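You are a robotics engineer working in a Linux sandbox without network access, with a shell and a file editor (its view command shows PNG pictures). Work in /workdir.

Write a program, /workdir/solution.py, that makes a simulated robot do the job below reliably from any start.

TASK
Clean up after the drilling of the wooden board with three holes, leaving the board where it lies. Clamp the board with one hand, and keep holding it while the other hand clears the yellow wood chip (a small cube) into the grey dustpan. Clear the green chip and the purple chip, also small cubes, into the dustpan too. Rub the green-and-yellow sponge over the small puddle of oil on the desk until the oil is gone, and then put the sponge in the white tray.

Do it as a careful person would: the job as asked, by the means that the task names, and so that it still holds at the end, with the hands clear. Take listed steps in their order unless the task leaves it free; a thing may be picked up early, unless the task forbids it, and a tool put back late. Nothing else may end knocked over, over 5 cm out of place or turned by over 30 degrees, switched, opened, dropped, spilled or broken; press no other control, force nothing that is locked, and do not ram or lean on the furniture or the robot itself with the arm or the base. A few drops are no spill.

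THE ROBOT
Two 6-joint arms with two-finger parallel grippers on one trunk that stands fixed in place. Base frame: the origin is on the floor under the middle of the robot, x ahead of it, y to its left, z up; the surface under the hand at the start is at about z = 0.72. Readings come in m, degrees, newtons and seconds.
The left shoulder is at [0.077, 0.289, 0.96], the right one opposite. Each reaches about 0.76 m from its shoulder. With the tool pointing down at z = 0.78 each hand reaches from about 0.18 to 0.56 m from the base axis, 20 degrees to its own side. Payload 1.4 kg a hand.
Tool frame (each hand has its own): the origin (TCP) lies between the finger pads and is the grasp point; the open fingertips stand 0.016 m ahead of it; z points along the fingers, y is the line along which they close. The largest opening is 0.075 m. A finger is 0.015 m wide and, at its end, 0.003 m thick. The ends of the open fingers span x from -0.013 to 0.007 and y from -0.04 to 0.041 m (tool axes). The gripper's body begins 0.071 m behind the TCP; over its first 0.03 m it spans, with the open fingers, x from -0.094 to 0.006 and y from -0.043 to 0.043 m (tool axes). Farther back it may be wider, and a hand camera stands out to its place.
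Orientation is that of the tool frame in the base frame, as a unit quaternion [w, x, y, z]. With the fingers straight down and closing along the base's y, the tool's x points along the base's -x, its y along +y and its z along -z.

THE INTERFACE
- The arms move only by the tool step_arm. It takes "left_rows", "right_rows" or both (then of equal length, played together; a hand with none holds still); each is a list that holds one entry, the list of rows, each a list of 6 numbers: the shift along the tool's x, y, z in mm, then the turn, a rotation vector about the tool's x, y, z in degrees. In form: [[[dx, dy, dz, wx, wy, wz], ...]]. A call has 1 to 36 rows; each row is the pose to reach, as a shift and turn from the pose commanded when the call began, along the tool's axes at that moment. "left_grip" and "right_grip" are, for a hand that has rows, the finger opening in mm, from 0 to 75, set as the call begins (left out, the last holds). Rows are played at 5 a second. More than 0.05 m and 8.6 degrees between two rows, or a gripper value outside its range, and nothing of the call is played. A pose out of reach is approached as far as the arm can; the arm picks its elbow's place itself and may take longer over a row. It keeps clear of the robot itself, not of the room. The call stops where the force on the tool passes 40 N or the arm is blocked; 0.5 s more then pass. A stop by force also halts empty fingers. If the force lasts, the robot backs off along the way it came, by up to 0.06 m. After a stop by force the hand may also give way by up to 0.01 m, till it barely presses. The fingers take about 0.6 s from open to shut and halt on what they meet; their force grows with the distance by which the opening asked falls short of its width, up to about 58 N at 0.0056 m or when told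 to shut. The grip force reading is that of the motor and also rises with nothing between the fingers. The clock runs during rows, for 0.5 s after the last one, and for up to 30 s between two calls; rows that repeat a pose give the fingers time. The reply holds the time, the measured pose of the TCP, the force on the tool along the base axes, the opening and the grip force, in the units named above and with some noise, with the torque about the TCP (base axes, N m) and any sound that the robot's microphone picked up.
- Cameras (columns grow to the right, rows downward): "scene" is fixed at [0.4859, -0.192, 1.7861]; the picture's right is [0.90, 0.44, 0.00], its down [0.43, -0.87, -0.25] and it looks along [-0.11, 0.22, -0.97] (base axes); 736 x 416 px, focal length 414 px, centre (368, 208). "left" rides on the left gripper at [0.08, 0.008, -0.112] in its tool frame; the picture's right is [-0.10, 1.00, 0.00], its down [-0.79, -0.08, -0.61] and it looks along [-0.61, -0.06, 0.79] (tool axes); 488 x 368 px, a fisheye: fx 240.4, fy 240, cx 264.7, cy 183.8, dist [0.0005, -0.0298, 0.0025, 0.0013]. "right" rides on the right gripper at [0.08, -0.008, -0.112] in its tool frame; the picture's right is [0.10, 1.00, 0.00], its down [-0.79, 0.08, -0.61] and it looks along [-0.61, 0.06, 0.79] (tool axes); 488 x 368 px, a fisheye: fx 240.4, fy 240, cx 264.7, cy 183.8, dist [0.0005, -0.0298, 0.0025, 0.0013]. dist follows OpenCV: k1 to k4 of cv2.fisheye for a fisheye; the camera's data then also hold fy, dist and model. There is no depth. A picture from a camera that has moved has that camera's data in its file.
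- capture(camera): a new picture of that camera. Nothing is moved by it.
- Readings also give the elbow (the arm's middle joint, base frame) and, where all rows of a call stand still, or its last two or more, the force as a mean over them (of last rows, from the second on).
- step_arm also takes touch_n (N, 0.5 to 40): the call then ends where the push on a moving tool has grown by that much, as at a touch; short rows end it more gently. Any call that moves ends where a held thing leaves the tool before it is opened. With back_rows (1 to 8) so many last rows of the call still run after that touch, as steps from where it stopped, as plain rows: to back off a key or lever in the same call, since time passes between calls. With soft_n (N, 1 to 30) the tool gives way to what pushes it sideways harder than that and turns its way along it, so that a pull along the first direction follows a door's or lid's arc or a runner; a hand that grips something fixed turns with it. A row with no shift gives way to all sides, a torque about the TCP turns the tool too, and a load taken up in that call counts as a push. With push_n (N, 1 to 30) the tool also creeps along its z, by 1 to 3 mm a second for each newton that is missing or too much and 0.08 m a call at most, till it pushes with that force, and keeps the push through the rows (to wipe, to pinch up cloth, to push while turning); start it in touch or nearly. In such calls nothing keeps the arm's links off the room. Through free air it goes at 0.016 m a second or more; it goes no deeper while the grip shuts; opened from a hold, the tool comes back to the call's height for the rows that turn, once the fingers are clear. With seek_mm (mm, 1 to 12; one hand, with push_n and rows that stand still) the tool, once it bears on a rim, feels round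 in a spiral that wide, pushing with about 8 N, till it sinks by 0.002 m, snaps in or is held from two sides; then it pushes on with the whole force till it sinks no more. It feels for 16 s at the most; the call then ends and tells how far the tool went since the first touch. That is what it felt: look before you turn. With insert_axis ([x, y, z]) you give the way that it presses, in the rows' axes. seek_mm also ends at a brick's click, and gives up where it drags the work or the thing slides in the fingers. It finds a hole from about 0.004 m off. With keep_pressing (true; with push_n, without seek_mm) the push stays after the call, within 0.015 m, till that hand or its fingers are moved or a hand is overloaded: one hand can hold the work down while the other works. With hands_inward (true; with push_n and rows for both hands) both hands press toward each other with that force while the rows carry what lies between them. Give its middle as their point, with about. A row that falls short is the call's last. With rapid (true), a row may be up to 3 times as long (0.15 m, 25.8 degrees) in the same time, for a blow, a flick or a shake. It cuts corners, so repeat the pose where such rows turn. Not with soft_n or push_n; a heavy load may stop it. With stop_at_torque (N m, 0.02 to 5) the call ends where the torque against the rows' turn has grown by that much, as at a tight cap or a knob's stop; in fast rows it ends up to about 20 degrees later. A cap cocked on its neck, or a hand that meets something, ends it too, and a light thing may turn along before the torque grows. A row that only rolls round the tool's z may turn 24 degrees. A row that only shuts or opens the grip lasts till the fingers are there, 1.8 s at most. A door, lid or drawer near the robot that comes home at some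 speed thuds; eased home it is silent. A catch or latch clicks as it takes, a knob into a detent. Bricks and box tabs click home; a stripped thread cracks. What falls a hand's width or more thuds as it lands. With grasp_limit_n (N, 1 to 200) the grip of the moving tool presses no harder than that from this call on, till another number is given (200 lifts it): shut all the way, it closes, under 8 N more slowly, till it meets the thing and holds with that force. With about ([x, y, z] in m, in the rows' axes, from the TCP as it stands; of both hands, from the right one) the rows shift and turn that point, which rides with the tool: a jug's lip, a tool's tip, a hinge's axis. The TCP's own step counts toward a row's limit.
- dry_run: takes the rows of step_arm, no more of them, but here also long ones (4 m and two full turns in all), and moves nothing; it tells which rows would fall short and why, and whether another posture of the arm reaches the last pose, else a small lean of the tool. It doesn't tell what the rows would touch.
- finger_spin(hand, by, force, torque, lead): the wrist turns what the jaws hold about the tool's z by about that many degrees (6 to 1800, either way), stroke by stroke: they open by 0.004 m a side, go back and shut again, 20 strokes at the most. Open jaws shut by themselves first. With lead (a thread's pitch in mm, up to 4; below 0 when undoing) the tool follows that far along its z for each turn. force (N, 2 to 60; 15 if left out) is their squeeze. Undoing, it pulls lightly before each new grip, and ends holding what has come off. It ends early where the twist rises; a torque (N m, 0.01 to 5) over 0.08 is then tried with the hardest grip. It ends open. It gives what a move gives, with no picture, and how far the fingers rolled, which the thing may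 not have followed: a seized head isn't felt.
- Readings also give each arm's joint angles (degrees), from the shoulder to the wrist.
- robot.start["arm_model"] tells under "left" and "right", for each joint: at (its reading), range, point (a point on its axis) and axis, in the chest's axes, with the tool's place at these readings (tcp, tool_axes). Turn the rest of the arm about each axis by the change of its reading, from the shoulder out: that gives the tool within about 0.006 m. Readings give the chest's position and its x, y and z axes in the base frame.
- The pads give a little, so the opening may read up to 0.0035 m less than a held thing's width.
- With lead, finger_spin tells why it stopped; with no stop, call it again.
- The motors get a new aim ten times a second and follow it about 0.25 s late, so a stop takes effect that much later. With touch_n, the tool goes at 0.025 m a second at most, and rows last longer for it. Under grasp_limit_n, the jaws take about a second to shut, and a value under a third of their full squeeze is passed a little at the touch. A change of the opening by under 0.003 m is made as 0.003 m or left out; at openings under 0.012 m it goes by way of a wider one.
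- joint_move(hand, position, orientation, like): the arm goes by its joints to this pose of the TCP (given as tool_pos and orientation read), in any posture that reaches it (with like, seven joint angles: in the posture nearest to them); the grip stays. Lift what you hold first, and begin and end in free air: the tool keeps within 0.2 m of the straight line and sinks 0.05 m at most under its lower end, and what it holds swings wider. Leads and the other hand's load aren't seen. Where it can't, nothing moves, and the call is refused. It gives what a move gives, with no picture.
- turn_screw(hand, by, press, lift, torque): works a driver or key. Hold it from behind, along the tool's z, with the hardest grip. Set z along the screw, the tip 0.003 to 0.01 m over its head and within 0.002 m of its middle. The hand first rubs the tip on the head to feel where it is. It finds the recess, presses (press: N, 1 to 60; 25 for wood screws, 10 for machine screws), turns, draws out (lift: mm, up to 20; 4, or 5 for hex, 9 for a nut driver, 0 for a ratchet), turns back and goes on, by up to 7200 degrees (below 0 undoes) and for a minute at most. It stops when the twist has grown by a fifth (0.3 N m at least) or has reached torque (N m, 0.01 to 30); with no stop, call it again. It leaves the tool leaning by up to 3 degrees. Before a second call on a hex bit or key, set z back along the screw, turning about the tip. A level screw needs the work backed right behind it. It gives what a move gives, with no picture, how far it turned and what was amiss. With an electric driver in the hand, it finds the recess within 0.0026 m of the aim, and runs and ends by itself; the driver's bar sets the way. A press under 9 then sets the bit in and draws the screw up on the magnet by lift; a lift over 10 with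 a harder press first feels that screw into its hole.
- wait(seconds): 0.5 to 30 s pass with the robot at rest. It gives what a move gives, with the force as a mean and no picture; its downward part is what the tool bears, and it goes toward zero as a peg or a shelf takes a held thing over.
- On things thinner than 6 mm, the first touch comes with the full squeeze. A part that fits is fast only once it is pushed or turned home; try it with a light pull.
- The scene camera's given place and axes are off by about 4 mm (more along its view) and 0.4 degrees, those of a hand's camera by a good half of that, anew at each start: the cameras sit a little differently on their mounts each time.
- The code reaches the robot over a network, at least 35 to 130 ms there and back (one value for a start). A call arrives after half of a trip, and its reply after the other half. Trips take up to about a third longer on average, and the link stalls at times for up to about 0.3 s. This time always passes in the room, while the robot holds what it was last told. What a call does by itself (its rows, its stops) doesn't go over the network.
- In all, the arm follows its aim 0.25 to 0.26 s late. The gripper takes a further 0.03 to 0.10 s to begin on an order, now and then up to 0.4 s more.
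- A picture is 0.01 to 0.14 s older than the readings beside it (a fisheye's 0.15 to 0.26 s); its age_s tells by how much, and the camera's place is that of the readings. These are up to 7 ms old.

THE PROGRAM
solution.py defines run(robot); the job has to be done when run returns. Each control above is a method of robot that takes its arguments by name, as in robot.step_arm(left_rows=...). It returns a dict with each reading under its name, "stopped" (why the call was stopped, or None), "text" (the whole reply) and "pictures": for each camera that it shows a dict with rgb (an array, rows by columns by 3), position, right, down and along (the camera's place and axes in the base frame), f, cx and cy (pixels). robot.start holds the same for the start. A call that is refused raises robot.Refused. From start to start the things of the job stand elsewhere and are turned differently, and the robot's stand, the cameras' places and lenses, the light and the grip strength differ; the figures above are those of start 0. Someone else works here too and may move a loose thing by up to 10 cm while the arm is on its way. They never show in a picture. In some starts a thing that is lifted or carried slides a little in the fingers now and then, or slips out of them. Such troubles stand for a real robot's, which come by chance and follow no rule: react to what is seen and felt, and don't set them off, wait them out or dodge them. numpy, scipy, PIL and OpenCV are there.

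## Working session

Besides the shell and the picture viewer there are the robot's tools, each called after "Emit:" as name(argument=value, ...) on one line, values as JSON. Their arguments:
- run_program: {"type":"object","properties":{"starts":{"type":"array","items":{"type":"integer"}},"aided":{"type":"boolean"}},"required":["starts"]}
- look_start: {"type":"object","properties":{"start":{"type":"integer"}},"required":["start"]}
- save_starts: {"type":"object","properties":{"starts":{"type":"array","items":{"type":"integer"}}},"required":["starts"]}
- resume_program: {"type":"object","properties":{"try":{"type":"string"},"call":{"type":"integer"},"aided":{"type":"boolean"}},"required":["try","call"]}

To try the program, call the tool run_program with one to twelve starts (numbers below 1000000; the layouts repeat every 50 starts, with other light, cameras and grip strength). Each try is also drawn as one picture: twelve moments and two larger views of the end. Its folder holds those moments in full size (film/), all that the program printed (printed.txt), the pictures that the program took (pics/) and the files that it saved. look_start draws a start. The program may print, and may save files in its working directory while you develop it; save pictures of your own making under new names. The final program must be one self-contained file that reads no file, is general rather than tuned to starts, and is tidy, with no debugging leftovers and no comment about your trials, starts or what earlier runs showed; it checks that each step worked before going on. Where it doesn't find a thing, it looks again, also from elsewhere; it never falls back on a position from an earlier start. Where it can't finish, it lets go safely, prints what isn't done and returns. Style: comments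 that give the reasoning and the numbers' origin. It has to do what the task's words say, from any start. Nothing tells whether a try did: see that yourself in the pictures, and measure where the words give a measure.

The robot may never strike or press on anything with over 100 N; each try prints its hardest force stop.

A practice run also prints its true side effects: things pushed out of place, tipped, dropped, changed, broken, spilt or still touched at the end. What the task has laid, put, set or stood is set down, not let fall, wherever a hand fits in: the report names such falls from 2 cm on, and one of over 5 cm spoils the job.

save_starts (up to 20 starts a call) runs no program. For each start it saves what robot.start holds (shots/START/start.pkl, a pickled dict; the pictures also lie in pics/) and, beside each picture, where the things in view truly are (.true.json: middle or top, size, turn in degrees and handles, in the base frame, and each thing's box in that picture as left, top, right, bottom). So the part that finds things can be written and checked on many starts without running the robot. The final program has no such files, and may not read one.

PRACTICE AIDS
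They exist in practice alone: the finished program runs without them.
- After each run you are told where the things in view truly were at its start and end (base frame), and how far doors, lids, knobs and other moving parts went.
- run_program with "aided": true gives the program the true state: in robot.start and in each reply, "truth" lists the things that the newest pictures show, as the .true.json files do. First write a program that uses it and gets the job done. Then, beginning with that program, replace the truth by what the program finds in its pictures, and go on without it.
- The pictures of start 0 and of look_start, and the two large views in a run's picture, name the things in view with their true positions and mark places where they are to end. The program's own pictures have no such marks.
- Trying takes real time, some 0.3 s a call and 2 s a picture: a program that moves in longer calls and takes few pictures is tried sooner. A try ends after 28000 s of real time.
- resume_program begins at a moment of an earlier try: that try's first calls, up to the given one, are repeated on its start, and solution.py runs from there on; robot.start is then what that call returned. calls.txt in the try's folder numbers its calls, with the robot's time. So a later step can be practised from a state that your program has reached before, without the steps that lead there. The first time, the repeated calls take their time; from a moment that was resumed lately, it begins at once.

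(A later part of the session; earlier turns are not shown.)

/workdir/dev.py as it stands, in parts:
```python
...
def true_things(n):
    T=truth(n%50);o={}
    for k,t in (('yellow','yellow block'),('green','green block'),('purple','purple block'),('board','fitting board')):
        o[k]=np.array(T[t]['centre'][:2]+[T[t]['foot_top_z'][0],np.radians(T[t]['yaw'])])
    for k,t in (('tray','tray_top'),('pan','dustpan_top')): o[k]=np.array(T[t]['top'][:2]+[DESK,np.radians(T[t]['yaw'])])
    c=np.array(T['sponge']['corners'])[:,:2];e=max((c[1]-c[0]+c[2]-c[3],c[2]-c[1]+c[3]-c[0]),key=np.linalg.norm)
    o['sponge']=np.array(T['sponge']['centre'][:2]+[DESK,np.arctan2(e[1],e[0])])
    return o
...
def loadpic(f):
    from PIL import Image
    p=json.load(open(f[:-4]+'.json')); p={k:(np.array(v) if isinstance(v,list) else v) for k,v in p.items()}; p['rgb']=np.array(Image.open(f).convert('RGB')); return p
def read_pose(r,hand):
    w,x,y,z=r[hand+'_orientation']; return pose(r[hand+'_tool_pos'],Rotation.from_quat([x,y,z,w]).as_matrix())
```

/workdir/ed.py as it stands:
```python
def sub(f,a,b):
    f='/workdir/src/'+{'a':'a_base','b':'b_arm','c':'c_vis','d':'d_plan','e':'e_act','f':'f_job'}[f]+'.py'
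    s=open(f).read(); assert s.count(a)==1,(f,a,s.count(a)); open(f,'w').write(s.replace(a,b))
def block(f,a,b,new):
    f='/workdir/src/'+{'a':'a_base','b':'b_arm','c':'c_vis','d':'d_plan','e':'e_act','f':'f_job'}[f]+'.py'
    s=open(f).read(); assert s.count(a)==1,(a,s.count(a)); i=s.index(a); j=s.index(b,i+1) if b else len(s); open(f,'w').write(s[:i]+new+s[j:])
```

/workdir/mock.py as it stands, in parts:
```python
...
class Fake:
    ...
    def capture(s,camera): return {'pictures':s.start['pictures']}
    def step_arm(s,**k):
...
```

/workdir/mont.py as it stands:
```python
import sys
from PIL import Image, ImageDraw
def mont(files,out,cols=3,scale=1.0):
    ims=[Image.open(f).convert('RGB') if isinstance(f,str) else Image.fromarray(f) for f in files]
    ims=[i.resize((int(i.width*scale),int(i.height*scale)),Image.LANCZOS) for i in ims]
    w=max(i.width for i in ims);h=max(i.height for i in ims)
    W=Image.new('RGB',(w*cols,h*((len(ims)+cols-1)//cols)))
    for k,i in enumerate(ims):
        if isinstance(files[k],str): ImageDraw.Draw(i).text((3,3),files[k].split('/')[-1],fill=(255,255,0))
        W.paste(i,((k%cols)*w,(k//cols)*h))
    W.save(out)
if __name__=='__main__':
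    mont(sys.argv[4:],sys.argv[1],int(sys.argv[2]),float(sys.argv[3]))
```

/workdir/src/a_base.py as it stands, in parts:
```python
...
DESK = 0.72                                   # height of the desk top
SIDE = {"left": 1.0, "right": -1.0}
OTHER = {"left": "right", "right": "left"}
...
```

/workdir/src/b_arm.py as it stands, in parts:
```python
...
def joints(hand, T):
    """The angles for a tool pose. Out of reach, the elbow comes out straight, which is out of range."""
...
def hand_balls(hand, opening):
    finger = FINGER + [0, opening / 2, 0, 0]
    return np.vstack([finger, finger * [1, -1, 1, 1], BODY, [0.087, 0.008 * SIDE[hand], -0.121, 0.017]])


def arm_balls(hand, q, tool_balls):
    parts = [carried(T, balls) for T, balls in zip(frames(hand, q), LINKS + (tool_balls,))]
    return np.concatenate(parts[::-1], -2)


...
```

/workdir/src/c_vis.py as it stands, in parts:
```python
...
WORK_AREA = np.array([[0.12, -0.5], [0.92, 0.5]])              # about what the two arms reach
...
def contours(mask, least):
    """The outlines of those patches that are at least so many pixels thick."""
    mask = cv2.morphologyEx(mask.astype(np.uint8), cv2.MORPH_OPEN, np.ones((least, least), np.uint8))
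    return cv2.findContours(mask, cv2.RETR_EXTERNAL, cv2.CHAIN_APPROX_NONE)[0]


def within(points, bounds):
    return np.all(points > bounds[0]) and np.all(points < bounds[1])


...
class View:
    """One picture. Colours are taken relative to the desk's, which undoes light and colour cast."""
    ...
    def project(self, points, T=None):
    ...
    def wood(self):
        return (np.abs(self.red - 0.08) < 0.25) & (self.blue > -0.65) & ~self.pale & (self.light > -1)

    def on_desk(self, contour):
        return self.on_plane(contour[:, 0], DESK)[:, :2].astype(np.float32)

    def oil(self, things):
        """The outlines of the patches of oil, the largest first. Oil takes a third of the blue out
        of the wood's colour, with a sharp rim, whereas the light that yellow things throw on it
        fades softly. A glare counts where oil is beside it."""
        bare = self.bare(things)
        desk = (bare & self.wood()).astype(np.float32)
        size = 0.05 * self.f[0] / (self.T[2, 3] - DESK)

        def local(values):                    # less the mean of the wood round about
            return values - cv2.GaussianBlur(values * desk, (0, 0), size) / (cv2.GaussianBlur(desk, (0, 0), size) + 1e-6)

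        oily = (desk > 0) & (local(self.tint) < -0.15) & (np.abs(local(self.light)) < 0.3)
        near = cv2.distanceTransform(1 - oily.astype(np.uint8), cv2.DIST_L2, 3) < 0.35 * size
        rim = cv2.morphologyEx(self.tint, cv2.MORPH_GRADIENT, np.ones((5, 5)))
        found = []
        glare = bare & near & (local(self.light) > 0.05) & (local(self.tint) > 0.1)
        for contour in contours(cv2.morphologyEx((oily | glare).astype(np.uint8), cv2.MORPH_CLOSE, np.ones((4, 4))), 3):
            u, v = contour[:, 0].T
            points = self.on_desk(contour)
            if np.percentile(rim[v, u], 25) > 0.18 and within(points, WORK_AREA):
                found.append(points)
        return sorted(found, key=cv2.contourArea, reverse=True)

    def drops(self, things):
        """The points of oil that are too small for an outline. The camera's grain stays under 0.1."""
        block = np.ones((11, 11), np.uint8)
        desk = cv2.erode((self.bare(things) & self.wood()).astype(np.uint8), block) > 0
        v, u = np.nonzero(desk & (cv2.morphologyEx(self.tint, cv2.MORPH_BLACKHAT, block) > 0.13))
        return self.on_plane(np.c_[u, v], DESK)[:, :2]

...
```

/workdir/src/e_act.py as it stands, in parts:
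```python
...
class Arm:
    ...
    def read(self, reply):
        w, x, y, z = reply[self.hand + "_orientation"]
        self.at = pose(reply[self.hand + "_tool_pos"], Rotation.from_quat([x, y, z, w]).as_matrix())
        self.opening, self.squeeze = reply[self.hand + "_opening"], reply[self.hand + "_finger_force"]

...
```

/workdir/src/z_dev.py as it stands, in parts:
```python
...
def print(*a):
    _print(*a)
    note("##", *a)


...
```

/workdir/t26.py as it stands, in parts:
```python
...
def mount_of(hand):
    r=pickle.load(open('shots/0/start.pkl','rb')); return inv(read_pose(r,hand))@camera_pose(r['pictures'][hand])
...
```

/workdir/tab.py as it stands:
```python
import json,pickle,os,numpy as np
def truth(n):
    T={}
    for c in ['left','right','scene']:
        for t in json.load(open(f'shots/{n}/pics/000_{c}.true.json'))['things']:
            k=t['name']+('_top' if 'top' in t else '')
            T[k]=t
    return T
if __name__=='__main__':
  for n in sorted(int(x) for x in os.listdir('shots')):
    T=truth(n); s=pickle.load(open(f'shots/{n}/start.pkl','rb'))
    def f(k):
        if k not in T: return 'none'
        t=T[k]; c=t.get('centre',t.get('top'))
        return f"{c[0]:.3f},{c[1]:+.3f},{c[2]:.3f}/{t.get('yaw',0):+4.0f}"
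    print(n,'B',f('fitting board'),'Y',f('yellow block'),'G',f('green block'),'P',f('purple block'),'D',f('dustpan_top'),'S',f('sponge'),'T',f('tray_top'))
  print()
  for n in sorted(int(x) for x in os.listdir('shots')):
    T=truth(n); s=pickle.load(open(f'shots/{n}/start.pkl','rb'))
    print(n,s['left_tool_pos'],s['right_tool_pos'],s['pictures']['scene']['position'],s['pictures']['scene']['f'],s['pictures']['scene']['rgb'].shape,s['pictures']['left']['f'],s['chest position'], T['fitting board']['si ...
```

```bash
cd /workdir; ls runs | tail -8; sed -n '/sponge/,$p' runs/015_start8/log.txt | grep -n "" | sed -n '/plan .* sponge/,$p' | cut -c1-200 | head -90; tail -5 runs/015_start8/calls.txt | cut -c1-400
```

```text
011_start5
012_start22
013_start22
014_start22
015_start0
015_start16
015_start4
015_start8
69:plan right sponge 1.5 0.2s pick 0.1 [ 0.412 -0.283  0.749] h+75 l5 c0 partner 0.0 [0.271 0.468 0.976] h+19 l-0 c-1 gap 516
70:  [104] 160.8 r n17 at [ 0.42  -0.281  0.81 ] e [ 7.7  1.8 11.5] 2.1 F [1. 0. 2.] o 74.9 g 0.1  
71:  [105] capture right
72:sight sponge [3.8 2.  0. ] -0.2 dz -1.7 tilt [ 0.3 -1.2] share 1.00
73:  [106] 162.0 r n3 at [ 0.415 -0.28   0.798] e [6.7 2.4 8.7] 2.0 F [-3. -1.  2.] o 74.9 g 0.0  
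74:  [107] 163.4 r n4 at [ 0.42  -0.28   0.776] e [10.8  3.4 11.6] 2.1 F [0. 0. 3.] o 74.9 g 0.0  
75:  [108] 164.4 r n2 at [ 0.414 -0.281  0.771] e [9.  3.8 9.3] 2.0 F [ 0. -0. -0.] o 74.9 g 0.1  
76:  [109] capture right
77:sight sponge [ 4. -0.  0.] -0.5 dz -0.8 tilt [ 0.  -1.5] share 1.00
78:  [110] 165.4 r n2 at [ 0.414 -0.282  0.771] e [7.1 4.5 7.9] 2.0 F [-1.  0.  1.] o 74.9 g 0.1  
79:  [111] 166.4 r n2 at [ 0.417 -0.284  0.774] e [7.9 4.  9.3] 1.8 F [-4.  0.  2.] o 74.9 g 0.1  
80:  [112] 167.6 r n3 at [ 0.419 -0.283  0.752] e [11.   4.  11.7] 1.7 F [0. 0. 2.] o 74.9 g 0.1  
81:  [113] 168.5 r n2 at [ 0.414 -0.284  0.748] e [9.2 3.7 9.7] 1.6 F [1. 1. 2.] o 74.9 g 0.0  
82:arrived sponge
83:  [115] 171.6 r n1 at [ 0.415 -0.284  0.747] e [9.8 3.7 9.3] 1.8 F [1. 0. 2.] o 43.2 g 7.0 ['grasp_limit_n'] stopped in row 1 (right hand): the held thing left the tool; the commanded pose is now t
84:  [116] 173.6 r n7 at [ 0.412 -0.284  0.794] e [-3.6 -0.7 -5.7] 0.6 F [-1. -0. -2.] o 43.2 g 6.2  
85:  [117] 177.8 r n18 at [0.26  0.07  0.821] e [-0.  -0.5  2. ] 0.6 F [-2. -4.  0.] o 43.2 g 6.6  
86:  [118] capture right
87:oil 95 area 0 (array([-0.036, -0.039]), array([0.009, 0.017]))
88:  [119] 179.8 r n6 at [ 0.289 -0.03   0.815] e [-1.1 -0.5 -3.6] 0.7 F [ 5.  6. -3.] o 43.2 g 5.8  
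89:  [120] 181.6 r n6 at [ 0.293 -0.026  0.764] e [1.7 2.5 4.1] 0.7 F [-1.  1.  0.] o 43.2 g 5.6  
90:  [121] 182.5 r n2 at [ 0.29  -0.03   0.756] e [1.2 1.9 3.6] 0.8 F [-1.  1.  2.] o 43.2 g 5.7  
91:  [122] 185.1 r n10 at [ 0.291 -0.028  0.748] e [ 2.2  3.2 -4.2] 1.0 F [-1. -1.  4.] o 43.2 g 6.7 ['push_n'] 
92:  [123] 187.3 r n49 at [ 0.292 -0.044  0.747] e [  0.6 -31.9  -1.5] 4.0 F [3. 1. 2.] o 43.2 g 6.5  it fell short
93:## Setback: the right arm was stopped: it fell short
94:  [125] 190.7 r n9 at [ 0.276 -0.043  0.806] e [-14.7 -13.9 -12.2] 5.5 F [ 1. -1. -2.] o 43.2 g 5.8  
95:  [126] capture scene
96:survey boa(0.506 -0.037 0.720 225) pan(0.437 0.295 0.720 192) tra(0.270 -0.193 0.720 -0) yel(0.436 0.296 0.725 -3) gre(0.419 0.357 0.725 17) pur(0.447 0.236 0.725 -90) unseen {'tray', 'sponge'} oil
97:  [127] 192.7 r n6 at [0.263 0.073 0.826] e [2.9 2.5 7.4] 1.3 F [-2. -4. -1.] o 43.2 g 5.8  
98:  [128] capture right
99:oil 0 area 0 0
100:  [129] 194.7 r n6 at [ 0.292 -0.028  0.821] e [1.3 1.5 2.1] 0.8 F [ 3.  4. -0.] o 43.2 g 5.6  
101:  [130] 196.7 r n7 at [ 0.294 -0.026  0.764] e [4.4 5.  9.4] 1.5 F [0. 1. 2.] o 43.2 g 5.8  
102:  [131] 197.6 r n2 at [ 0.289 -0.03   0.755] e [3.3 4.  8. ] 1.3 F [-2. -0.  1.] o 43.2 g 6.0  
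103:  [132] 200.2 r n10 at [ 0.29  -0.03   0.749] e [3.6 4.1 2. ] 1.3 F [-2. -1.  5.] o 43.2 g 6.6 ['push_n'] 
104:  [133] 202.3 r n49 at [ 0.292 -0.044  0.747] e [  2.6 -30.7  -2.3] 4.1 F [4. 2. 2.] o 43.2 g 6.3  it fell short
105:## Setback: the right arm was stopped: it fell short
106:  [135] 205.8 r n9 at [ 0.274 -0.043  0.807] e [-16.3 -13.6 -11.6] 5.1 F [-0. -1. -2.] o 43.2 g 5.7  
107:  [136] capture scene
108:survey boa(0.506 -0.037 0.720 225) pan(0.437 0.295 0.720 192) tra(0.270 -0.193 0.720 -0) yel(0.436 0.296 0.725 -4) gre(0.419 0.357 0.725 17) pur(0.447 0.236 0.725 -90) unseen {'tray', 'sponge'} oi
109:  [137] 207.8 r n6 at [0.261 0.074 0.826] e [0.8 2.8 7.8] 1.5 F [-4. -6. -1.] o 43.2 g 5.2  
110:  [138] capture right
111:oil 0 area 0 0
112:  [139] 209.8 r n6 at [ 0.293 -0.027  0.819] e [2.2 2.3 0.7] 0.6 F [ 3.  3. -0.] o 43.2 g 5.4  
113:  [140] 211.8 r n7 at [ 0.293 -0.026  0.765] e [5.2 5.3 9.3] 1.5 F [0. 0. 1.] o 43.2 g 5.8  
114:  [141] 212.7 r n2 at [ 0.29  -0.03   0.756] e [4.7 5.  8.3] 1.5 F [-0. -0.  2.] o 43.2 g 5.8  
115:  [142] 215.3 r n10 at [ 0.291 -0.029  0.748] e [5.7 5.9 1.1] 1.7 F [-2. -2.  5.] o 43.2 g 7.0 ['push_n'] 
116:  [143] 217.4 r n49 at [ 0.292 -0.042  0.746] e [  0.9 -29.8  -2. ] 4.2 F [3. 2. 2.] o 43.2 g 6.4  it fell short
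117:## Setback: the right arm was stopped: it fell short
118:  [145] 220.9 r n9 at [ 0.275 -0.044  0.804] e [-15.4 -15.  -14.2] 5.7 F [ 0. -1. -3.] o 43.2 g 6.0  
119:  [146] capture scene
120:survey boa(0.506 -0.037 0.720 225) pan(0.437 0.295 0.720 192) tra(0.270 -0.193 0.720 -0) yel(0.436 0.296 0.725 -3) gre(0.420 0.357 0.725 17) pur(0.447 0.236 0.725 -91) unseen {'tray', 'sponge'} oi
121:  [147] 223.0 r n6 at [0.264 0.074 0.827] e [3.2 3.5 8.6] 1.1 F [ 2.  2. -0.] o 43.2 g 5.3  
122:  [148] capture right
123:oil 0 area 0 0
124:  [149] 225.0 r n6 at [ 0.291 -0.027  0.821] e [1.  1.9 2.6] 0.8 F [ 2.  3. -1.] o 43.2 g 5.4  
125:  [150] 226.9 r n7 at [ 0.294 -0.026  0.764] e [ 5.1  5.3 10.2] 1.6 F [-1.  1.  2.] o 43.2 g 6.2  
126:  [151] 227.9 r n2 at [ 0.29  -0.029  0.756] e [4.7 5.6 9.7] 1.5 F [0. 0. 2.] o 43.2 g 5.4  
127:  [152] 230.5 r n10 at [ 0.291 -0.028  0.749] e [5.8 6.4 2.8] 1.8 F [-1. -1.  5.] o 43.2 g 6.4 ['push_n'] 
128:  [153] 232.6 r n49 at [ 0.292 -0.044  0.747] e [  0.8 -32.5  -2.4] 3.7 F [3. 1. 2.] o 43.2 g 6.4  it fell short
129:## Setback: the right arm was stopped: it fell short
130:  [155] 236.0 r n9 at [ 0.275 -0.043  0.806] e [-15.7 -13.8 -13. ] 5.1 F [-0. -1. -1.] o 43.2 g 6.0  
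131:  [156] capture scene
132:survey boa(0.506 -0.037 0.720 225) pan(0.437 0.295 0.720 192) tra(0.270 -0.193 0.720 -0) yel(0.436 0.297 0.725 -2) gre(0.420 0.357 0.725 18) pur(0.447 0.236 0.725 -91) unseen {'tray', 'sponge'} oi
133:  [157] 238.1 r n6 at [0.262 0.074 0.826] e [1.2 2.8 7.3] 1.0 F [-3. -3.  0.] o 43.2 g 5.8  
134:  [158] capture right
135:oil 0 area 0 0
136:  [159] 240.1 r n6 at [ 0.291 -0.026  0.82 ] e [0.7 2.8 1.3] 0.8 F [ 3.  4. -1.] o 43.2 g 6.0  
137:  [160] 242.1 r n7 at [ 0.294 -0.027  0.765] e [4.3 4.8 9.6] 1.3 F [0. 0. 1.] o 43.2 g 6.0  
138:  [161] 243.0 r n2 at [ 0.289 -0.031  0.754] e [3.3 2.8 7.4] 1.2 F [-2. -3.  2.] o 43.2 g 5.6  
139:  [162] 245.6 r n10 at [ 0.29  -0.03   0.748] e [4.3 3.5 1.3] 1.3 F [-4. -2.  5.] o 43.2 g 6.9 ['push_n'] 
140:  [163] 247.8 r n49 at [ 0.292 -0.044  0.747] e [  1.6 -29.7  -1.7] 4.0 F [3. 2. 3.] o 43.2 g 6.6  it fell short
141:## Setback: the right arm was stopped: it fell short
142:  [165] 251.2 r n9 at [ 0.276 -0.044  0.807] e [-14.7 -14.3 -11.7] 5.2 F [-0. -1. -2.] o 43.2 g 5.5  
143:  [166] capture scene
144:survey boa(0.506 -0.037 0.720 225) pan(0.437 0.295 0.720 192) tra(0.270 -0.193 0.720 -0) yel(0.436 0.297 0.725 -1) gre(0.419 0.358 0.725 18) pur(0.447 0.236 0.725 -90) unseen {'tray', 'sponge'} oi
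145:  [167] 253.2 r n6 at [0.262 0.074 0.827] e [1.6 3.1 8.1] 1.3 F [-3. -5.  0.] o 43.2 g 5.7  
146:  [168] capture right
147:oil 0 area 0 0
148:  [169] 255.2 r n6 at [ 0.291 -0.027  0.82 ] e [0.7 2.1 1.3] 0.8 F [ 3.  4. -1.] o 43.2 g 6.2  
149:  [170] 257.1 r n7 at [ 0.294 -0.026  0.765] e [4.4 5.5 9.7] 1.6 F [0. 2. 0.] o 43.2 g 6.0  
150:  [171] 258.1 r n2 at [ 0.289 -0.031  0.755] e [2.9 3.9 7.9] 1.0 F [-5. -3.  1.] o 43.2 g 6.5  
151:  [172] 260.7 r n10 at [ 0.289 -0.03   0.749] e [3.1 4.8 1.9] 1.0 F [-3. -2.  5.] o 43.2 g 6.3 ['push_n'] 
152:  [173] 262.8 r n49 at [ 0.292 -0.044  0.748] e [  2.9 -30.7  -1.3] 4.0 F [4. 2. 2.] o 43.2 g 6.8  it fell short
153:## Setback: the right arm was stopped: it fell short
154:  [175] 266.2 r n9 at [ 0.275 -0.042  0.806] e [-15.8 -12.9 -12.4] 4.8 F [ 1. -0. -2.] o 43.2 g 6.1  
155:  [176] capture scene
156:survey boa(0.506 -0.037 0.720 225) pan(0.437 0.295 0.720 192) tra(0.270 -0.193 0.720 -0) yel(0.436 0.297 0.725 -3) gre(0.419 0.357 0.725 17) pur(0.447 0.236 0.725 -91) unseen {'tray', 'sponge'} oi
157:  [177] 268.2 r n6 at [0.264 0.074 0.828] e [3.8 3.3 9.6] 1.2 F [2. 2. 1.] o 43.2 g 5.8  
158:  [178] capture right
206 300.5 s capture
207 301.7 s wait
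208 301.8 s capture
209 302.9 s wait
210 303.0 s capture
```

```bash
cd /workdir; python3 mont.py v/a.png 2 1.4 runs/015_start0/pics/128_right.png runs/015_start8/pics/142_right.png; ls runs/015_start0/pics | grep png | tr '\n' ' '
```

```text
000_left.png 000_right.png 000_scene.png 004_scene.png 007_right.png 010_right.png 019_left.png 024_left.png 035_left.png 046_left.png 049_scene.png 057_left.png 060_left.png 069_left.png 078_left.png 080_scene.png 084_left.png 089_left.png 102_left.png 112_left.png 114_scene.png 116_right.png 121_right.png 128_right.png 140_right.png 151_right.png 163_right.png 166_right.png 168_right.png 178_right.png 180_scene.png 
```

View /workdir/v/a.png

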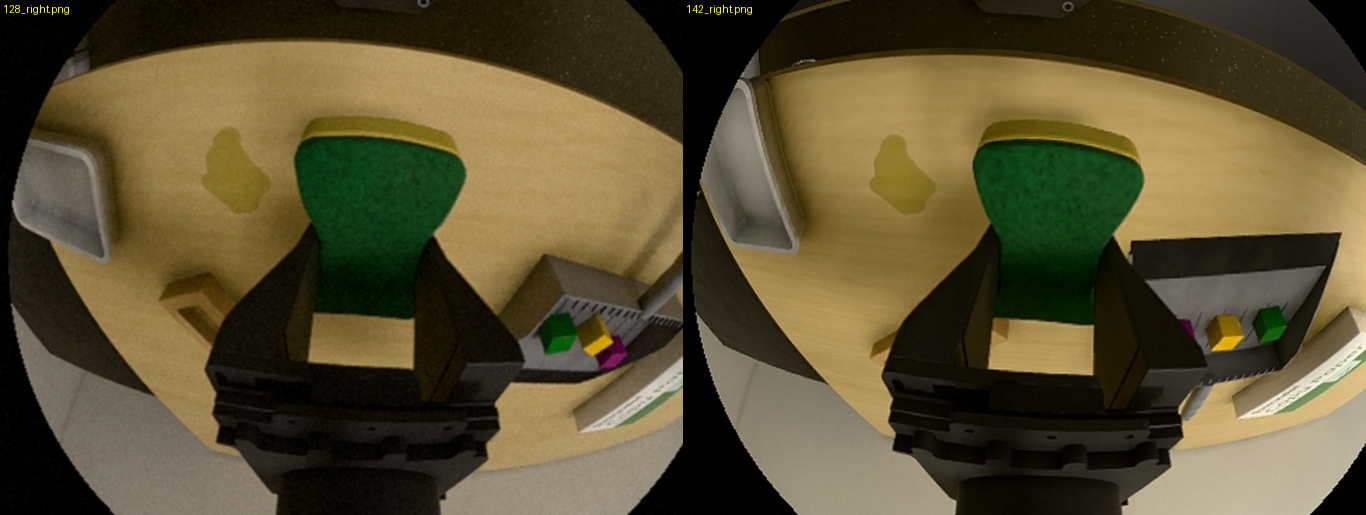

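```bash
cd /workdir; cat dev.py | head -60; cat t26.py; cat runs/015_start0/pics/128_right.json; grep -n -A3 "^1[01][0-9] " runs/015_start8/calls.txt | head -5; ls runs/015_start8
```

```text
import pickle,glob,json,time
from tab import truth
from mont import mont
np.set_printoptions(precision=3,suppress=True,linewidth=170)
def true_things(n):
    T=truth(n%50);o={}
    for k,t in (('yellow','yellow block'),('green','green block'),('purple','purple block'),('board','fitting board')):
        o[k]=np.array(T[t]['centre'][:2]+[T[t]['foot_top_z'][0],np.radians(T[t]['yaw'])])
    for k,t in (('tray','tray_top'),('pan','dustpan_top')): o[k]=np.array(T[t]['top'][:2]+[DESK,np.radians(T[t]['yaw'])])
    c=np.array(T['sponge']['corners'])[:,:2];e=max((c[1]-c[0]+c[2]-c[3],c[2]-c[1]+c[3]-c[0]),key=np.linalg.norm)
    o['sponge']=np.array(T['sponge']['centre'][:2]+[DESK,np.arctan2(e[1],e[0])])
    return o
def draw(view,T,things,s=1):
    im=cv2.resize(view.rgb,None,fx=s,fy=s,interpolation=cv2.INTER_CUBIC)
    for n,p in things.items():
        E,_=outline(n,p,T[:3,3])
        for a,b in E:
            P=a+np.linspace(0,1,max(2,int(np.linalg.norm(b-a)/0.005)))[:,None]*(b-a)
            for u in view.project(apply(placed(p),P),T): cv2.circle(im,tuple(int(round(v)) for v in (u+0.5)*s-0.5),0 if s<2 else 1,(255,0,0),-1)
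    return im
def loadpic(f):
    from PIL import Image
    p=json.load(open(f[:-4]+'.json')); p={k:(np.array(v) if isinstance(v,list) else v) for k,v in p.items()}; p['rgb']=np.array(Image.open(f).convert('RGB')); return p
def read_pose(r,hand):
    w,x,y,z=r[hand+'_orientation']; return pose(r[hand+'_tool_pos'],Rotation.from_quat([x,y,z,w]).as_matrix())
"""t26.py run_dir frame name x y z yaw : hand-view fit overlay"""
for f in ('a_base','b_arm','c_vis','d_plan'): exec(open(f'src/{f}.py').read())
exec(open('dev.py').read())
import sys
def mount_of(hand):
    r=pickle.load(open('shots/0/start.pkl','rb')); return inv(read_pose(r,hand))@camera_pose(r['pictures'][hand])
if __name__=='__main__':
    ims=[]
    name=sys.argv[1];p=np.array([float(a) for a in sys.argv[2:6]]);p[3]=np.radians(p[3]);op=float(sys.argv[6])
    for f in sys.argv[7:]:
        v=View(loadpic(f),(),mount_of('left' if 'left' in f else 'right'),op)
        sc,pl,sf=v.match(name,[p+[0,0,0,a] for a in np.radians([-8,-4,0,4,8])],36);sh,pl2,cam=v.fit(name,pl,sf)
        print(f,round(sc,2),round(sh,2),pl-p,pl2-p,np.degrees(rotvec(cam[:3,:3]@v.T[:3,:3].T)))
        ims+=[draw(v,v.T,{name:pl}),draw(v,cam,{name:pl2})]
    mont(ims,'v/a.png',2 if len(ims)<4 else 4,1 if len(ims)<4 else 0.8)
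{"position": [0.2377, 0.0128, 0.9171], "right": [-0.1007, 0.9949, -0.0119], "down": [0.7387, 0.0828, 0.6689], "along": [0.6664, 0.0585, -0.7433], "f": 240.4, "cx": 264.7, "cy": 183.8, "fy": 240.0, "dist": [0.0005, -0.0298, 0.0025, 0.0013], "model": "fisheye", "age_s": 0.228}100:100 151.4 s step_arm
101:101 151.5 s capture
102:102 156.3 s step_arm
103:103 156.4 s capture
104:104 160.8 s step_arm
calls.txt
film
film.png
log.txt
pics
printed.txt
solution.py
```

```bash
cd /workdir; cat > t30.py <<'EOF'
exec(open('t26.py').read().split("if __name__")[0])
for f,(u,v) in (('runs/015_start0/pics/128_right.png',(168,125)),('runs/015_start8/pics/142_right.png',(156,128))):
    w=View(loadpic(f),(),mount_of('right'),0.043)
    for n in ('light','red','blue','tint'):
        a=getattr(w,n); print(n,a[v-4:v+5,u-4:u+5].mean().round(2),'around',a[v-4:v+5,u-44:u-35].mean().round(2),a[v-44:v-35,u-4:u+5].mean().round(2))
    print(w.wood()[v,u], [cv2.contourArea(p)*1e6 for p in w.oil({})])
EOF
python3 t30.py
```

```text
light -0.13 around -0.02 0.07
red -0.0 around 0.01 -0.0
blue -0.58 around -0.06 0.01
tint -0.58 around -0.05 0.01
True [258.62388862729625, 62.874472311097875, 36.6490058715252, 36.63922706392819, 32.418012935520046]
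light -0.11 around -0.02 0.11
red -0.0 around 0.01 -0.01
blue -0.53 around -0.06 0.02
tint -0.54 around -0.05 0.02
True [38.54768268041209]
```

```bash
cd /workdir; cat > t30.py <<'EOF'
exec(open('t26.py').read().split("if __name__")[0])
ims=[]
for f,(u,v) in (('runs/015_start0/pics/128_right.png',(168,125)),('runs/015_start8/pics/142_right.png',(156,128))):
    self=View(loadpic(f),(),mount_of('right'),0.043)
    bare = self.bare({})
    desk = (bare & self.wood()).astype(np.float32)
    size = 0.05 * self.f[0] / (self.T[2, 3] - DESK)
    def local(values):
        return values - cv2.GaussianBlur(values * desk, (0, 0), size) / (cv2.GaussianBlur(desk, (0, 0), size) + 1e-6)
    oily = (desk > 0) & (local(self.tint) < -0.15) & (np.abs(local(self.light)) < 0.3)
    near = cv2.distanceTransform(1 - oily.astype(np.uint8), cv2.DIST_L2, 3) < 0.35 * size
    glare = bare & near & (local(self.light) > 0.05) & (local(self.tint) > 0.1)
    im=self.rgb.copy(); im[~bare]//=3; im[oily]=(255,0,0); im[glare]=(0,0,255); ims.append(im)
mont(ims,'v/a.png',2,1.3)
EOF
python3 t30.py
```

```text
(no output)
```

View /workdir/v/a.png

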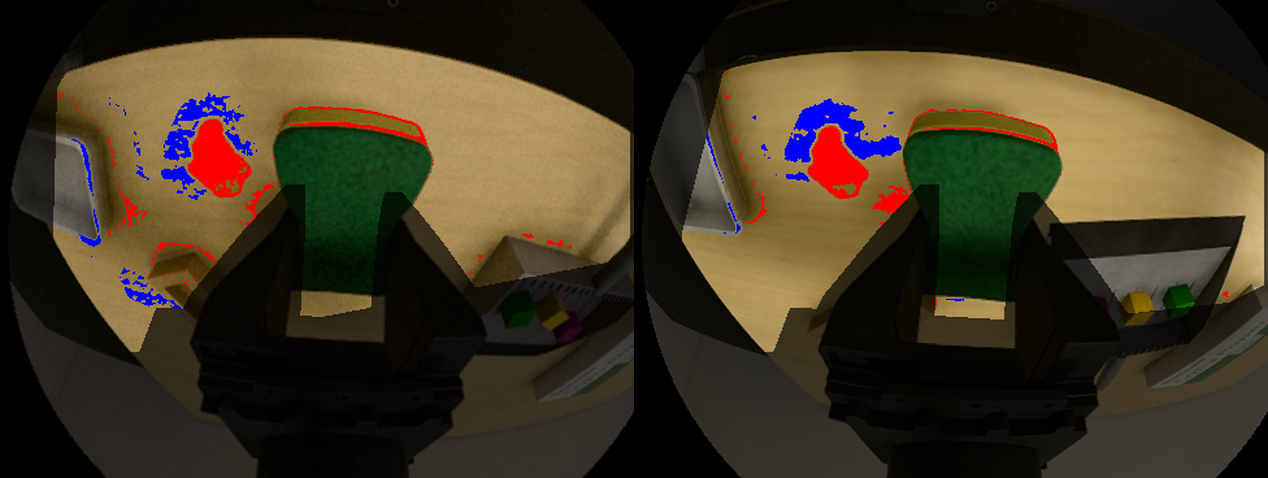

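```bash
cd /workdir; cat t27.py; python3 - <<'EOF'
from ed import *
block('c','    def oil(self, things):','    def drops(', '''    def oil(self, things):
        """The outlines of the patches of oil, the largest first. Oil takes a third of the blue out
        of the wood's colour, with a sharp rim, whereas the light that yellow things throw on it
        fades softly. A glare counts where oil is beside it."""
        bare = self.bare(things)
        size = 0.05 * self.f[0] / (self.T[2, 3] - DESK)
        desk = bare & self.wood()
        oily = np.zeros_like(desk)
        for _ in range(2):                    # compared with the dry wood round about
            dry = (desk & ~oily).astype(np.float32)
            light, tint = (values - cv2.GaussianBlur(values * dry, (0, 0), size) / (cv2.GaussianBlur(dry, (0, 0), size) + 1e-6)
                           for values in (self.light, self.tint))
            oily = desk & (tint < -0.17) & (np.abs(light) < 0.3)
        near = cv2.distanceTransform(1 - oily.astype(np.uint8), cv2.DIST_L2, 3) < 0.35 * size
        glare = bare & near & (light > 0.05) & (tint > 0.1)
        rim = cv2.morphologyEx(self.tint, cv2.MORPH_GRADIENT, np.ones((5, 5)))
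        found = []
        for contour in contours(cv2.morphologyEx((oily | glare).astype(np.uint8), cv2.MORPH_CLOSE, np.ones((4, 4))), 3):
            u, v = contour[:, 0].T
            points = self.on_desk(contour)
            if np.percentile(rim[v, u], 35) > 0.18 and within(points, WORK_AREA):
                found.append(points)
        return sorted(found, key=cv2.contourArea, reverse=True)

''')
sub('c','(self.blue > -0.65) & ~self.pale','(self.blue > -0.8) & ~self.pale')
EOF
```

```text
"""scene regression on the start pictures"""
for f in ('a_base','b_arm','c_vis','d_plan'): exec(open(f'src/{f}.py').read())
exec(open('dev.py').read())
E={};miss=[]
for n in range(50):
    r=pickle.load(open(f'shots/{n}/start.pkl','rb'));tr=true_things(n)
    v=View(r['pictures']['scene'],np.vstack([arm_balls(h,joints(h,read_pose(r,h)),hand_balls(h,0.075)) for h in SIDE]));th={}
    for k in ('board','pan','tray','sponge')+CHIPS:
        f=v.find(k,th)
        vis=sample(v.open,v.project(apply(placed(tr[k]),HULL[k]))).mean()
        if f:
            th[k]=f[0];d=f[0]-tr[k];per=SYMMETRY[k];e=(np.linalg.norm(d[:3])*1000,abs((np.degrees(d[3])+per/2)%per-per/2))
            if e[0]>30 or e[1]>12: miss.append((n,k,'wrong',np.round(e),round(vis,1)))
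            else: E.setdefault(k,[]).append(e)
        elif vis>0.6: miss.append((n,k,'none',round(vis,1)))
print({k:(len(e),np.round(np.mean(e,0),1).tolist(),np.round(np.max(e,0),1).tolist()) for k,e in E.items()});print(*[' '.join(map(str,m)) for m in miss],sep='; ')
```

```bash
cd /workdir; cat > t31.py <<'EOF'
"""oil regression on the start pictures"""
exec(open('t26.py').read().split("if __name__")[0])
print(list(truth(0)))
out=[]
for n in range(50):
    r=pickle.load(open(f'shots/{n}/start.pkl','rb'));tr=true_things(n)
    v=View(r['pictures']['scene'],np.vstack([arm_balls(h,joints(h,read_pose(r,h)),hand_balls(h,0.075)) for h in SIDE]))
    s=f"{n}: S"+",".join("%.0f"%(cv2.contourArea(p)*1e6) for p in v.oil(tr))
    for h in SIDE:
        w=View(r['pictures'][h],arm_balls(OTHER[h],joints(OTHER[h],read_pose(r,OTHER[h])),hand_balls(OTHER[h],0.075)),mount_of(h),0.075)
        s+=" "+h[0]+",".join("%.0f"%(cv2.contourArea(p)*1e6) for p in w.oil(tr))
    out.append(s)
print(*out,sep=' | ')
for f in ('runs/015_start0/pics/128_right.png','runs/015_start8/pics/142_right.png'):
    print([round(cv2.contourArea(p)*1e6) for p in View(loadpic(f),(),mount_of('right'),0.043).oil({})])
EOF
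python3 t31.py
```

```text
['fitting board', 'yellow block', 'dustpan_top', 'green block', 'purple block', 'sponge', 'tray_top', 'sorting tray', 'dustpan']
0: S1309,35 l1732 r1700 | 1: S1512,53 l1658 r1808 | 2: S1696,46 l1696 r1726 | 3: S1357 l1548,23 r1748 | 4: S1562 l1567 r1607 | 5: S1405 l1227 r1549,123,23 | 6: S1362 l1865,27 r1812 | 7: S1471 l1687 r1603 | 8: S1370 l1840 r1667,20 | 9: S1902 l2035,83 r1975 | 10: S1607 l1671 r1610 | 11: S1549,150 l1070 r1110 | 12: S1875,87,31 l2234,19 r1961 | 13: S920 l1616,72 r1814 | 14: S1511,34 l1703,353 r1774 | 15: S1963 l2226 r2008,15 | 16: S1647 l1982 r1786 | 17: S1532 l1717,834,31 r1701 | 18: S205,100 l1711 r1727,37,13 | 19: S1416,26,13 l1026 r1587 | 20: S903 l1929 r1753,175 | 21: S1590,93 l1560 r1781,130 | 22: S1712,149,85 l2337 r1756 | 23: S1594 l1606,213 r1739,26 | 24: S1405,555,148,24 l1586,20 r1834 | 25: S1427,485 l702,18 r1807,39,24 | 26: S1845 l1747,272,89,88,46 r1997 | 27: S1424,53 l1566 r1521,66,35 | 28: S1880 l1919,178,89 r2150 | 29: S1575 l1618 r1635,80 | 30: S l1907 r1518,54 | 31: S1540,89 l257 r1831,420 | 32: S1349 l1844 r1622 | 33: S474 l1907 r1629 | 34: S1454 l1558,45 r1682 | 35: S l1826,67 r1679 | 36: S533,15 l1654 r1513,653 | 37: S1580 l1665 r1712 | 38: S1684,351 l1713 r1633,39 | 39: S1434,117 l1697,31,27,14 r1671,48,18 | 40: S1886 l1991 r2094 | 41: S900 l1848,269,60 r1590 | 42: S1473,15 l1538,439 r1721 | 43: S1442 l1319,33 r1666,19 | 44: S1874 l2110 r2096 | 45: S l1615 r1663 | 46: S1726 l1791 r1822 | 47: S980 l1842 r1645 | 48: S1587,152,45,34 l2033,53,12 r1700 | 49: S1274,41 l1651,204,130,46 r1741
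[2211, 448, 281, 13, 10, 3]
[2159, 60, 26, 12, 9, 5, 4, 4, 4, 4]
```

```bash
cd /workdir; cat > t32.py <<'EOF'
exec(open('t26.py').read().split("if __name__")[0])
ims=[]
for n,h in ((17,'left'),(36,'right'),(42,'left'),(31,'right'),(14,'left'),(26,'left')):
    r=pickle.load(open(f'shots/{n}/start.pkl','rb'));tr=true_things(n)
    w=View(r['pictures'][h],arm_balls(OTHER[h],joints(OTHER[h],read_pose(r,OTHER[h])),hand_balls(OTHER[h],0.075)),mount_of(h),0.075)
    im=w.rgb.copy()
    for p in w.oil(tr):
        for u in w.project(np.c_[p,np.full(len(p),DESK)]).round().astype(int): im[u[1],u[0]]=(255,0,0)
    ims.append(im)
mont(ims,'v/a.png',3,0.9)
EOF
python3 t32.py
```

```text
(no output)
```

View /workdir/v/a.png

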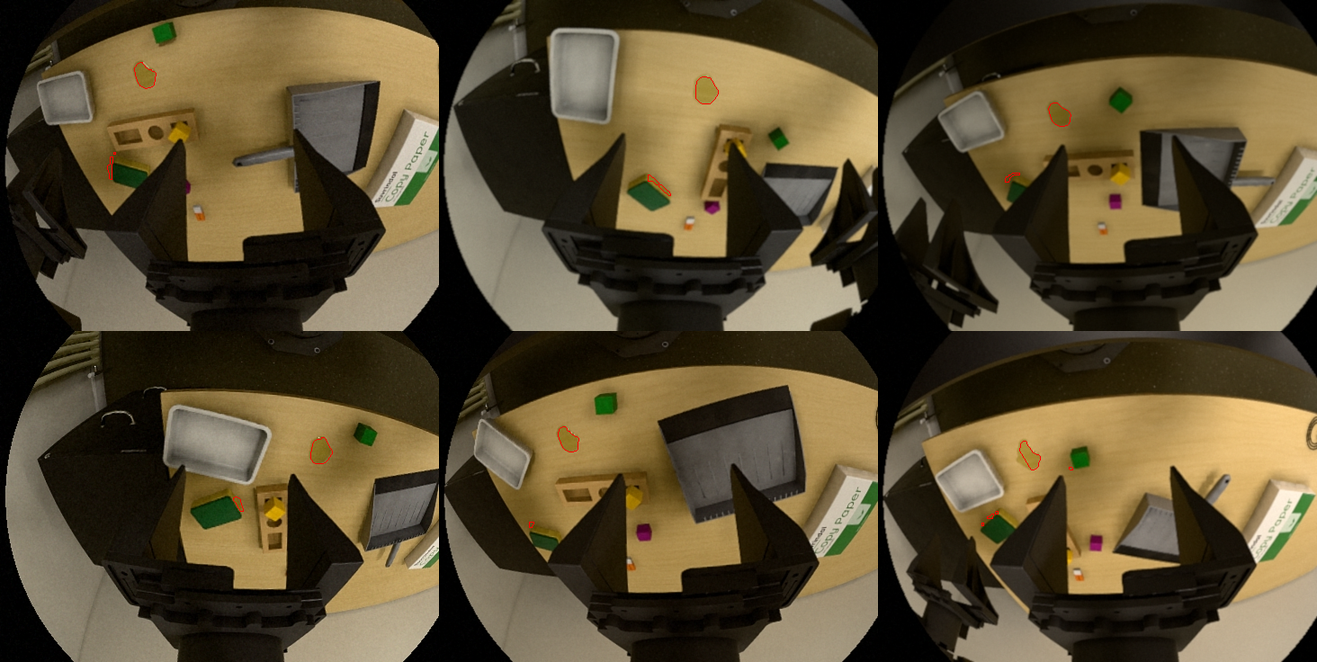

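```bash
cd /workdir; P=runs/015_start0/pics; python3 mont.py v/a.png 3 0.9 $P/128_right.png $P/140_right.png $P/163_right.png $P/166_right.png $P/168_right.png $P/178_right.png; sed -n '/arrived sponge/,$p' runs/015_start0/log.txt | cut -c1-150
```

```text
arrived sponge
  [102] 166.0 r n1 at [ 0.526 -0.281  0.75 ] e [ 2.9 -2.1  8.6] 0.7 F [-0. -0.  0.] o 44.0 g 6.5 ['grasp_limit_n'] stopped in row 1 (right hand): the 
  [103] 167.8 r n6 at [ 0.523 -0.282  0.788] e [ -3.6   0.  -10.1] 1.1 F [-0.  0. -2.] o 44.0 g 6.0  
  [104] 171.9 r n17 at [0.325 0.02  0.812] e [-3.1 -1.8 -6.8] 0.9 F [ 1.  1. -2.] o 44.0 g 6.3  
  [105] capture right
oil 54 area 0 (array([-0.049, -0.022]), array([-0.005,  0.008]))
  [106] 174.1 r n6 at [ 0.356 -0.08   0.814] e [-1.8 -1.6 -4.7] 1.0 F [ 4.  3. -1.] o 44.0 g 5.8  
  [107] 175.9 r n6 at [ 0.362 -0.076  0.766] e [2.2 1.  5. ] 0.7 F [-1.  1.  1.] o 44.0 g 6.0  
  [108] 176.9 r n2 at [ 0.357 -0.079  0.755] e [0.9 0.3 3.6] 0.6 F [-3. -2.  3.] o 44.0 g 6.2  
  [109] 179.6 r n10 at [ 0.357 -0.079  0.749] e [ 0.8  0.5 -2.5] 0.5 F [-2. -1.  4.] o 44.0 g 6.7 ['push_n'] 
  [112] 191.3 r n49 at [ 0.357 -0.072  0.748] e [ 0.  -9.1 -1. ] 1.7 F [-2. -4.  5.] o 44.0 g 6.3  
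  [113] 193.7 r n9 at [ 0.355 -0.082  0.802] e [ -3.   -3.6 -17.2] 1.4 F [-1. -0. -2.] o 44.0 g 6.0  
  [114] 195.5 r n6 at [0.329 0.024 0.831] e [ 1.1  2.9 12.7] 1.4 F [-5. -5.  0.] o 44.0 g 6.2  
  [115] capture right
oil 2 area 0 (array([0.042, 0.03 ]), array([0.042, 0.031]))
  [116] 197.7 r n6 at [ 0.36  -0.079  0.812] e [ 1.6 -0.5 -6.8] 1.1 F [ 3.  2. -1.] o 44.0 g 6.0  
  [117] 199.5 r n6 at [ 0.361 -0.077  0.765] e [4.4 0.7 1.2] 0.7 F [1. 1. 1.] o 44.0 g 6.2  
  [118] 200.6 r n2 at [ 0.357 -0.079  0.757] e [3.  0.  1.7] 0.8 F [0. 1. 2.] o 44.0 g 6.0  
  [119] 203.2 r n10 at [ 0.358 -0.079  0.75 ] e [ 3.8  0.5 -5.8] 0.8 F [-1. -1.  4.] o 44.0 g 6.1 ['push_n'] 
  [122] 214.9 r n49 at [ 0.397 -0.039  0.748] e [-2.7 -7.4 -1.2] 1.3 F [-3. -5.  5.] o 44.0 g 6.4  
  [123] 217.7 r n11 at [ 0.358 -0.079  0.804] e [  0.   -0.8 -14.3] 0.8 F [ 3.  3. -2.] o 44.0 g 6.0  
  [124] 219.6 r n6 at [0.326 0.021 0.826] e [-2.  -0.1  6.9] 0.8 F [-3. -4. -1.] o 44.0 g 6.0  
  [125] capture right
oil 4 area 0 (array([ 0.04 , -0.054]), array([0.043, 0.02 ]))
  [126] 221.7 r n6 at [ 0.356 -0.079  0.82 ] e [-2.8 -0.7  1.1] 0.7 F [ 4.  3. -1.] o 44.0 g 6.4  
  [127] 223.8 r n7 at [ 0.361 -0.076  0.765] e [0.2 2.4 9.7] 0.4 F [-1. -1.  2.] o 44.0 g 6.5  
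  [128] 224.8 r n2 at [ 0.358 -0.079  0.757] e [-0.4  1.6  9.7] 0.9 F [-0. -0.  1.] o 44.0 g 5.5  
  [129] 227.4 r n10 at [ 0.358 -0.079  0.749] e [0.1 2.1 2.2] 1.0 F [-1.  0.  4.] o 44.0 g 6.3 ['push_n'] 
  [132] 239.2 r n49 at [ 0.395 -0.089  0.748] e [-4.9 -9.3 -1.1] 1.7 F [-4. -4.  5.] o 44.0 g 6.5  
  [133] 241.8 r n10 at [ 0.36  -0.082  0.806] e [  1.6  -3.3 -13. ] 0.7 F [ 4.  2. -1.] o 44.0 g 6.2  
  [134] 243.6 r n6 at [0.326 0.023 0.825] e [-2.   1.2  6.7] 0.5 F [-2. -4. -0.] o 44.0 g 5.9  
  [135] capture right
oil 0 area 0 0
put right sponge
  [136] 248.2 r n18 at [ 0.441 -0.332  0.824] e [-4.3  1.2  1.3] 0.8 F [4. 0. 0.] o 44.0 g 6.0  
  [137] capture right
sight tray [-7.1 -1.1  0. ] -0.2 dz 2.0 tilt [0.5 0.2] share 1.00
  [138] 250.2 r n6 at [ 0.343 -0.278  0.822] e [-5.4  1.4  1.4] 0.9 F [ 3. -0. -1.] o 44.0 g 5.6  
  [139] capture right
sight tray [-7.4  1.4  0. ] 0.0 dz 4.3 tilt [ 0.4 -0.4] share 1.00
  [140] 251.4 r n2 at [ 0.348 -0.278  0.822] e [-6.3  2.7  2.9] 0.8 F [-2. -0.  0.] o 44.0 g 6.0  
  [141] 253.3 r n6 at [ 0.353 -0.281  0.765] e [-2.2  1.8  4.8] 0.5 F [-3.  0.  1.] o 44.0 g 5.9  
  [142] 254.3 r n2 at [ 0.349 -0.28   0.763] e [-1.5  1.2  5.5] 0.6 F [-1.  0.  2.] o 44.0 g 5.7  
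  [143] 256.0 r n6 at [ 0.348 -0.28   0.754] e [-1.7  1.1 17.3] 0.7 F [ 4.  0. -0.] o 44.0 g 6.2 ['touch_n'] stopped in row 5 (right hand): the force 
  [144] 257.1 r n3 at [ 0.349 -0.28   0.754] e [ 0.  -0.2 11.2] 0.2 F [ 4.  0. -1.] o 44.0 g 6.6 ['touch_n'] stopped in row 2 (right hand): the force 
  [146] 259.3 r n1 at [ 0.347 -0.28   0.753] e [-1.3  0.  -0.6] 0.5 F [ 0. -0.  0.] o 68.2 g 0.0 ['grasp_limit_n'] 
  [147] 261.5 r n8 at [ 0.344 -0.281  0.817] e [-4.3 -0.9 -3.5] 1.1 F [ 0. -1. -2.] o 68.2 g 0.0  
  [148] capture right
sight sponge [ 5.7 -2.4  0. ] 6.1 dz -13.2 tilt [-3.1  1.3] share 0.71
  [149] 265.8 r n17 at [ 0.27  -0.47   0.978] e [ 0.   0.1 -2.5] 1.3 F [-2.  2. -4.] o 68.2 g 0.0  
  [150] capture scene
survey boa(0.561 -0.108 0.720 115) pan(0.495 0.272 0.720 352) tra(0.357 -0.275 0.720 75) yel(0.487 0.277 0.725 -30) gre(0.483 0.221 0.725 -76) pur(0.5
## The job is done.
```

View /workdir/v/a.png

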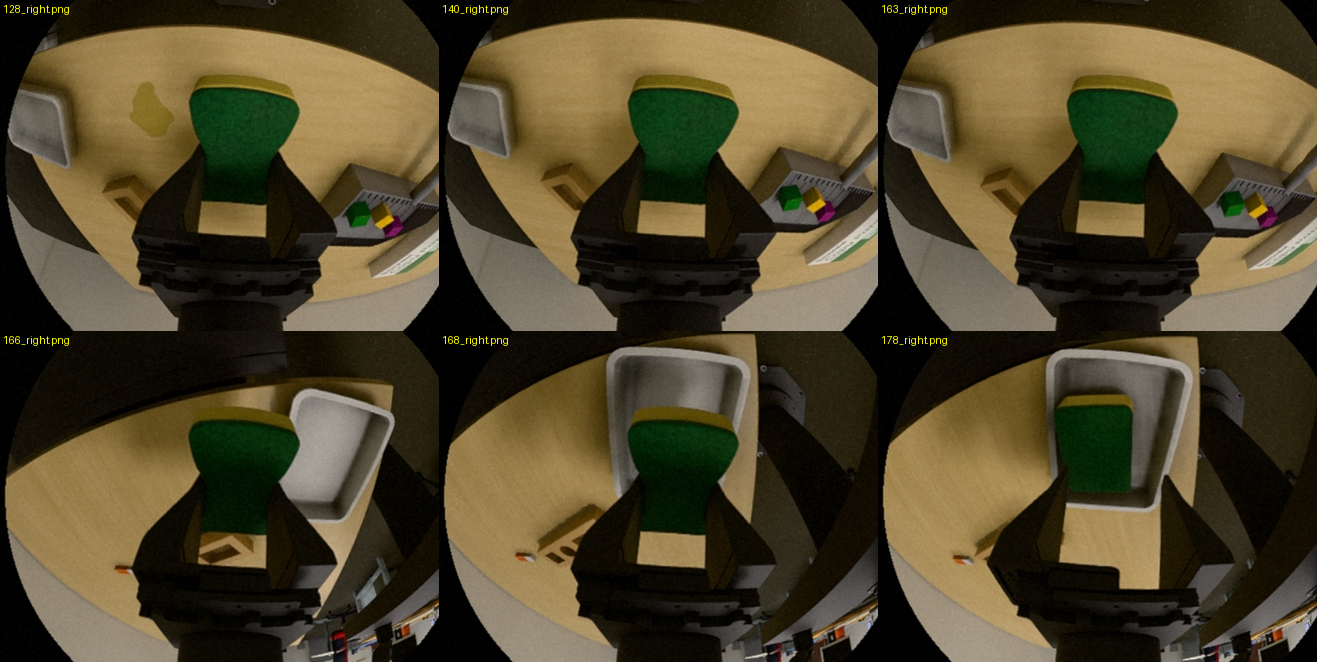

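```bash
cd /workdir; cp solution.py old/solution_015.py; cat src/[a-f]*.py > /tmp/base.py; cat /tmp/base.py - > solution.py <<'EOF'

def run(robot):
    import json
    def show(tag):
        r = robot.capture(camera="right")
        t = [x for x in r.get("truth", []) if "sponge" == x.get("name")] if isinstance(r.get("truth"), list) else r.get("truth", {}).get("sponge")
        print(tag, json.dumps(t)[:330])
    def go(rows, **k):
        r = robot.step_arm(right_rows=[rows], **k)
        print(r["right_tool_pos"], r["right_opening"], r["right_finger_force"], r["right_wrist_force"], r["stopped"])
    show("before")
    z = [[0, 0, 0, 0, 0, 0]]
    go(z, right_grip=56); show("56")
    go(z, right_grip=68); show("68")
    go([[0, 0, -15, 0, 0, 0]] * 2); show("up15")
    go([[0, 0, -20, 0, 0, 0], [0, 0, -40, 0, 0, 0]]); show("up55")
EOF
```

```text
(no output)
```

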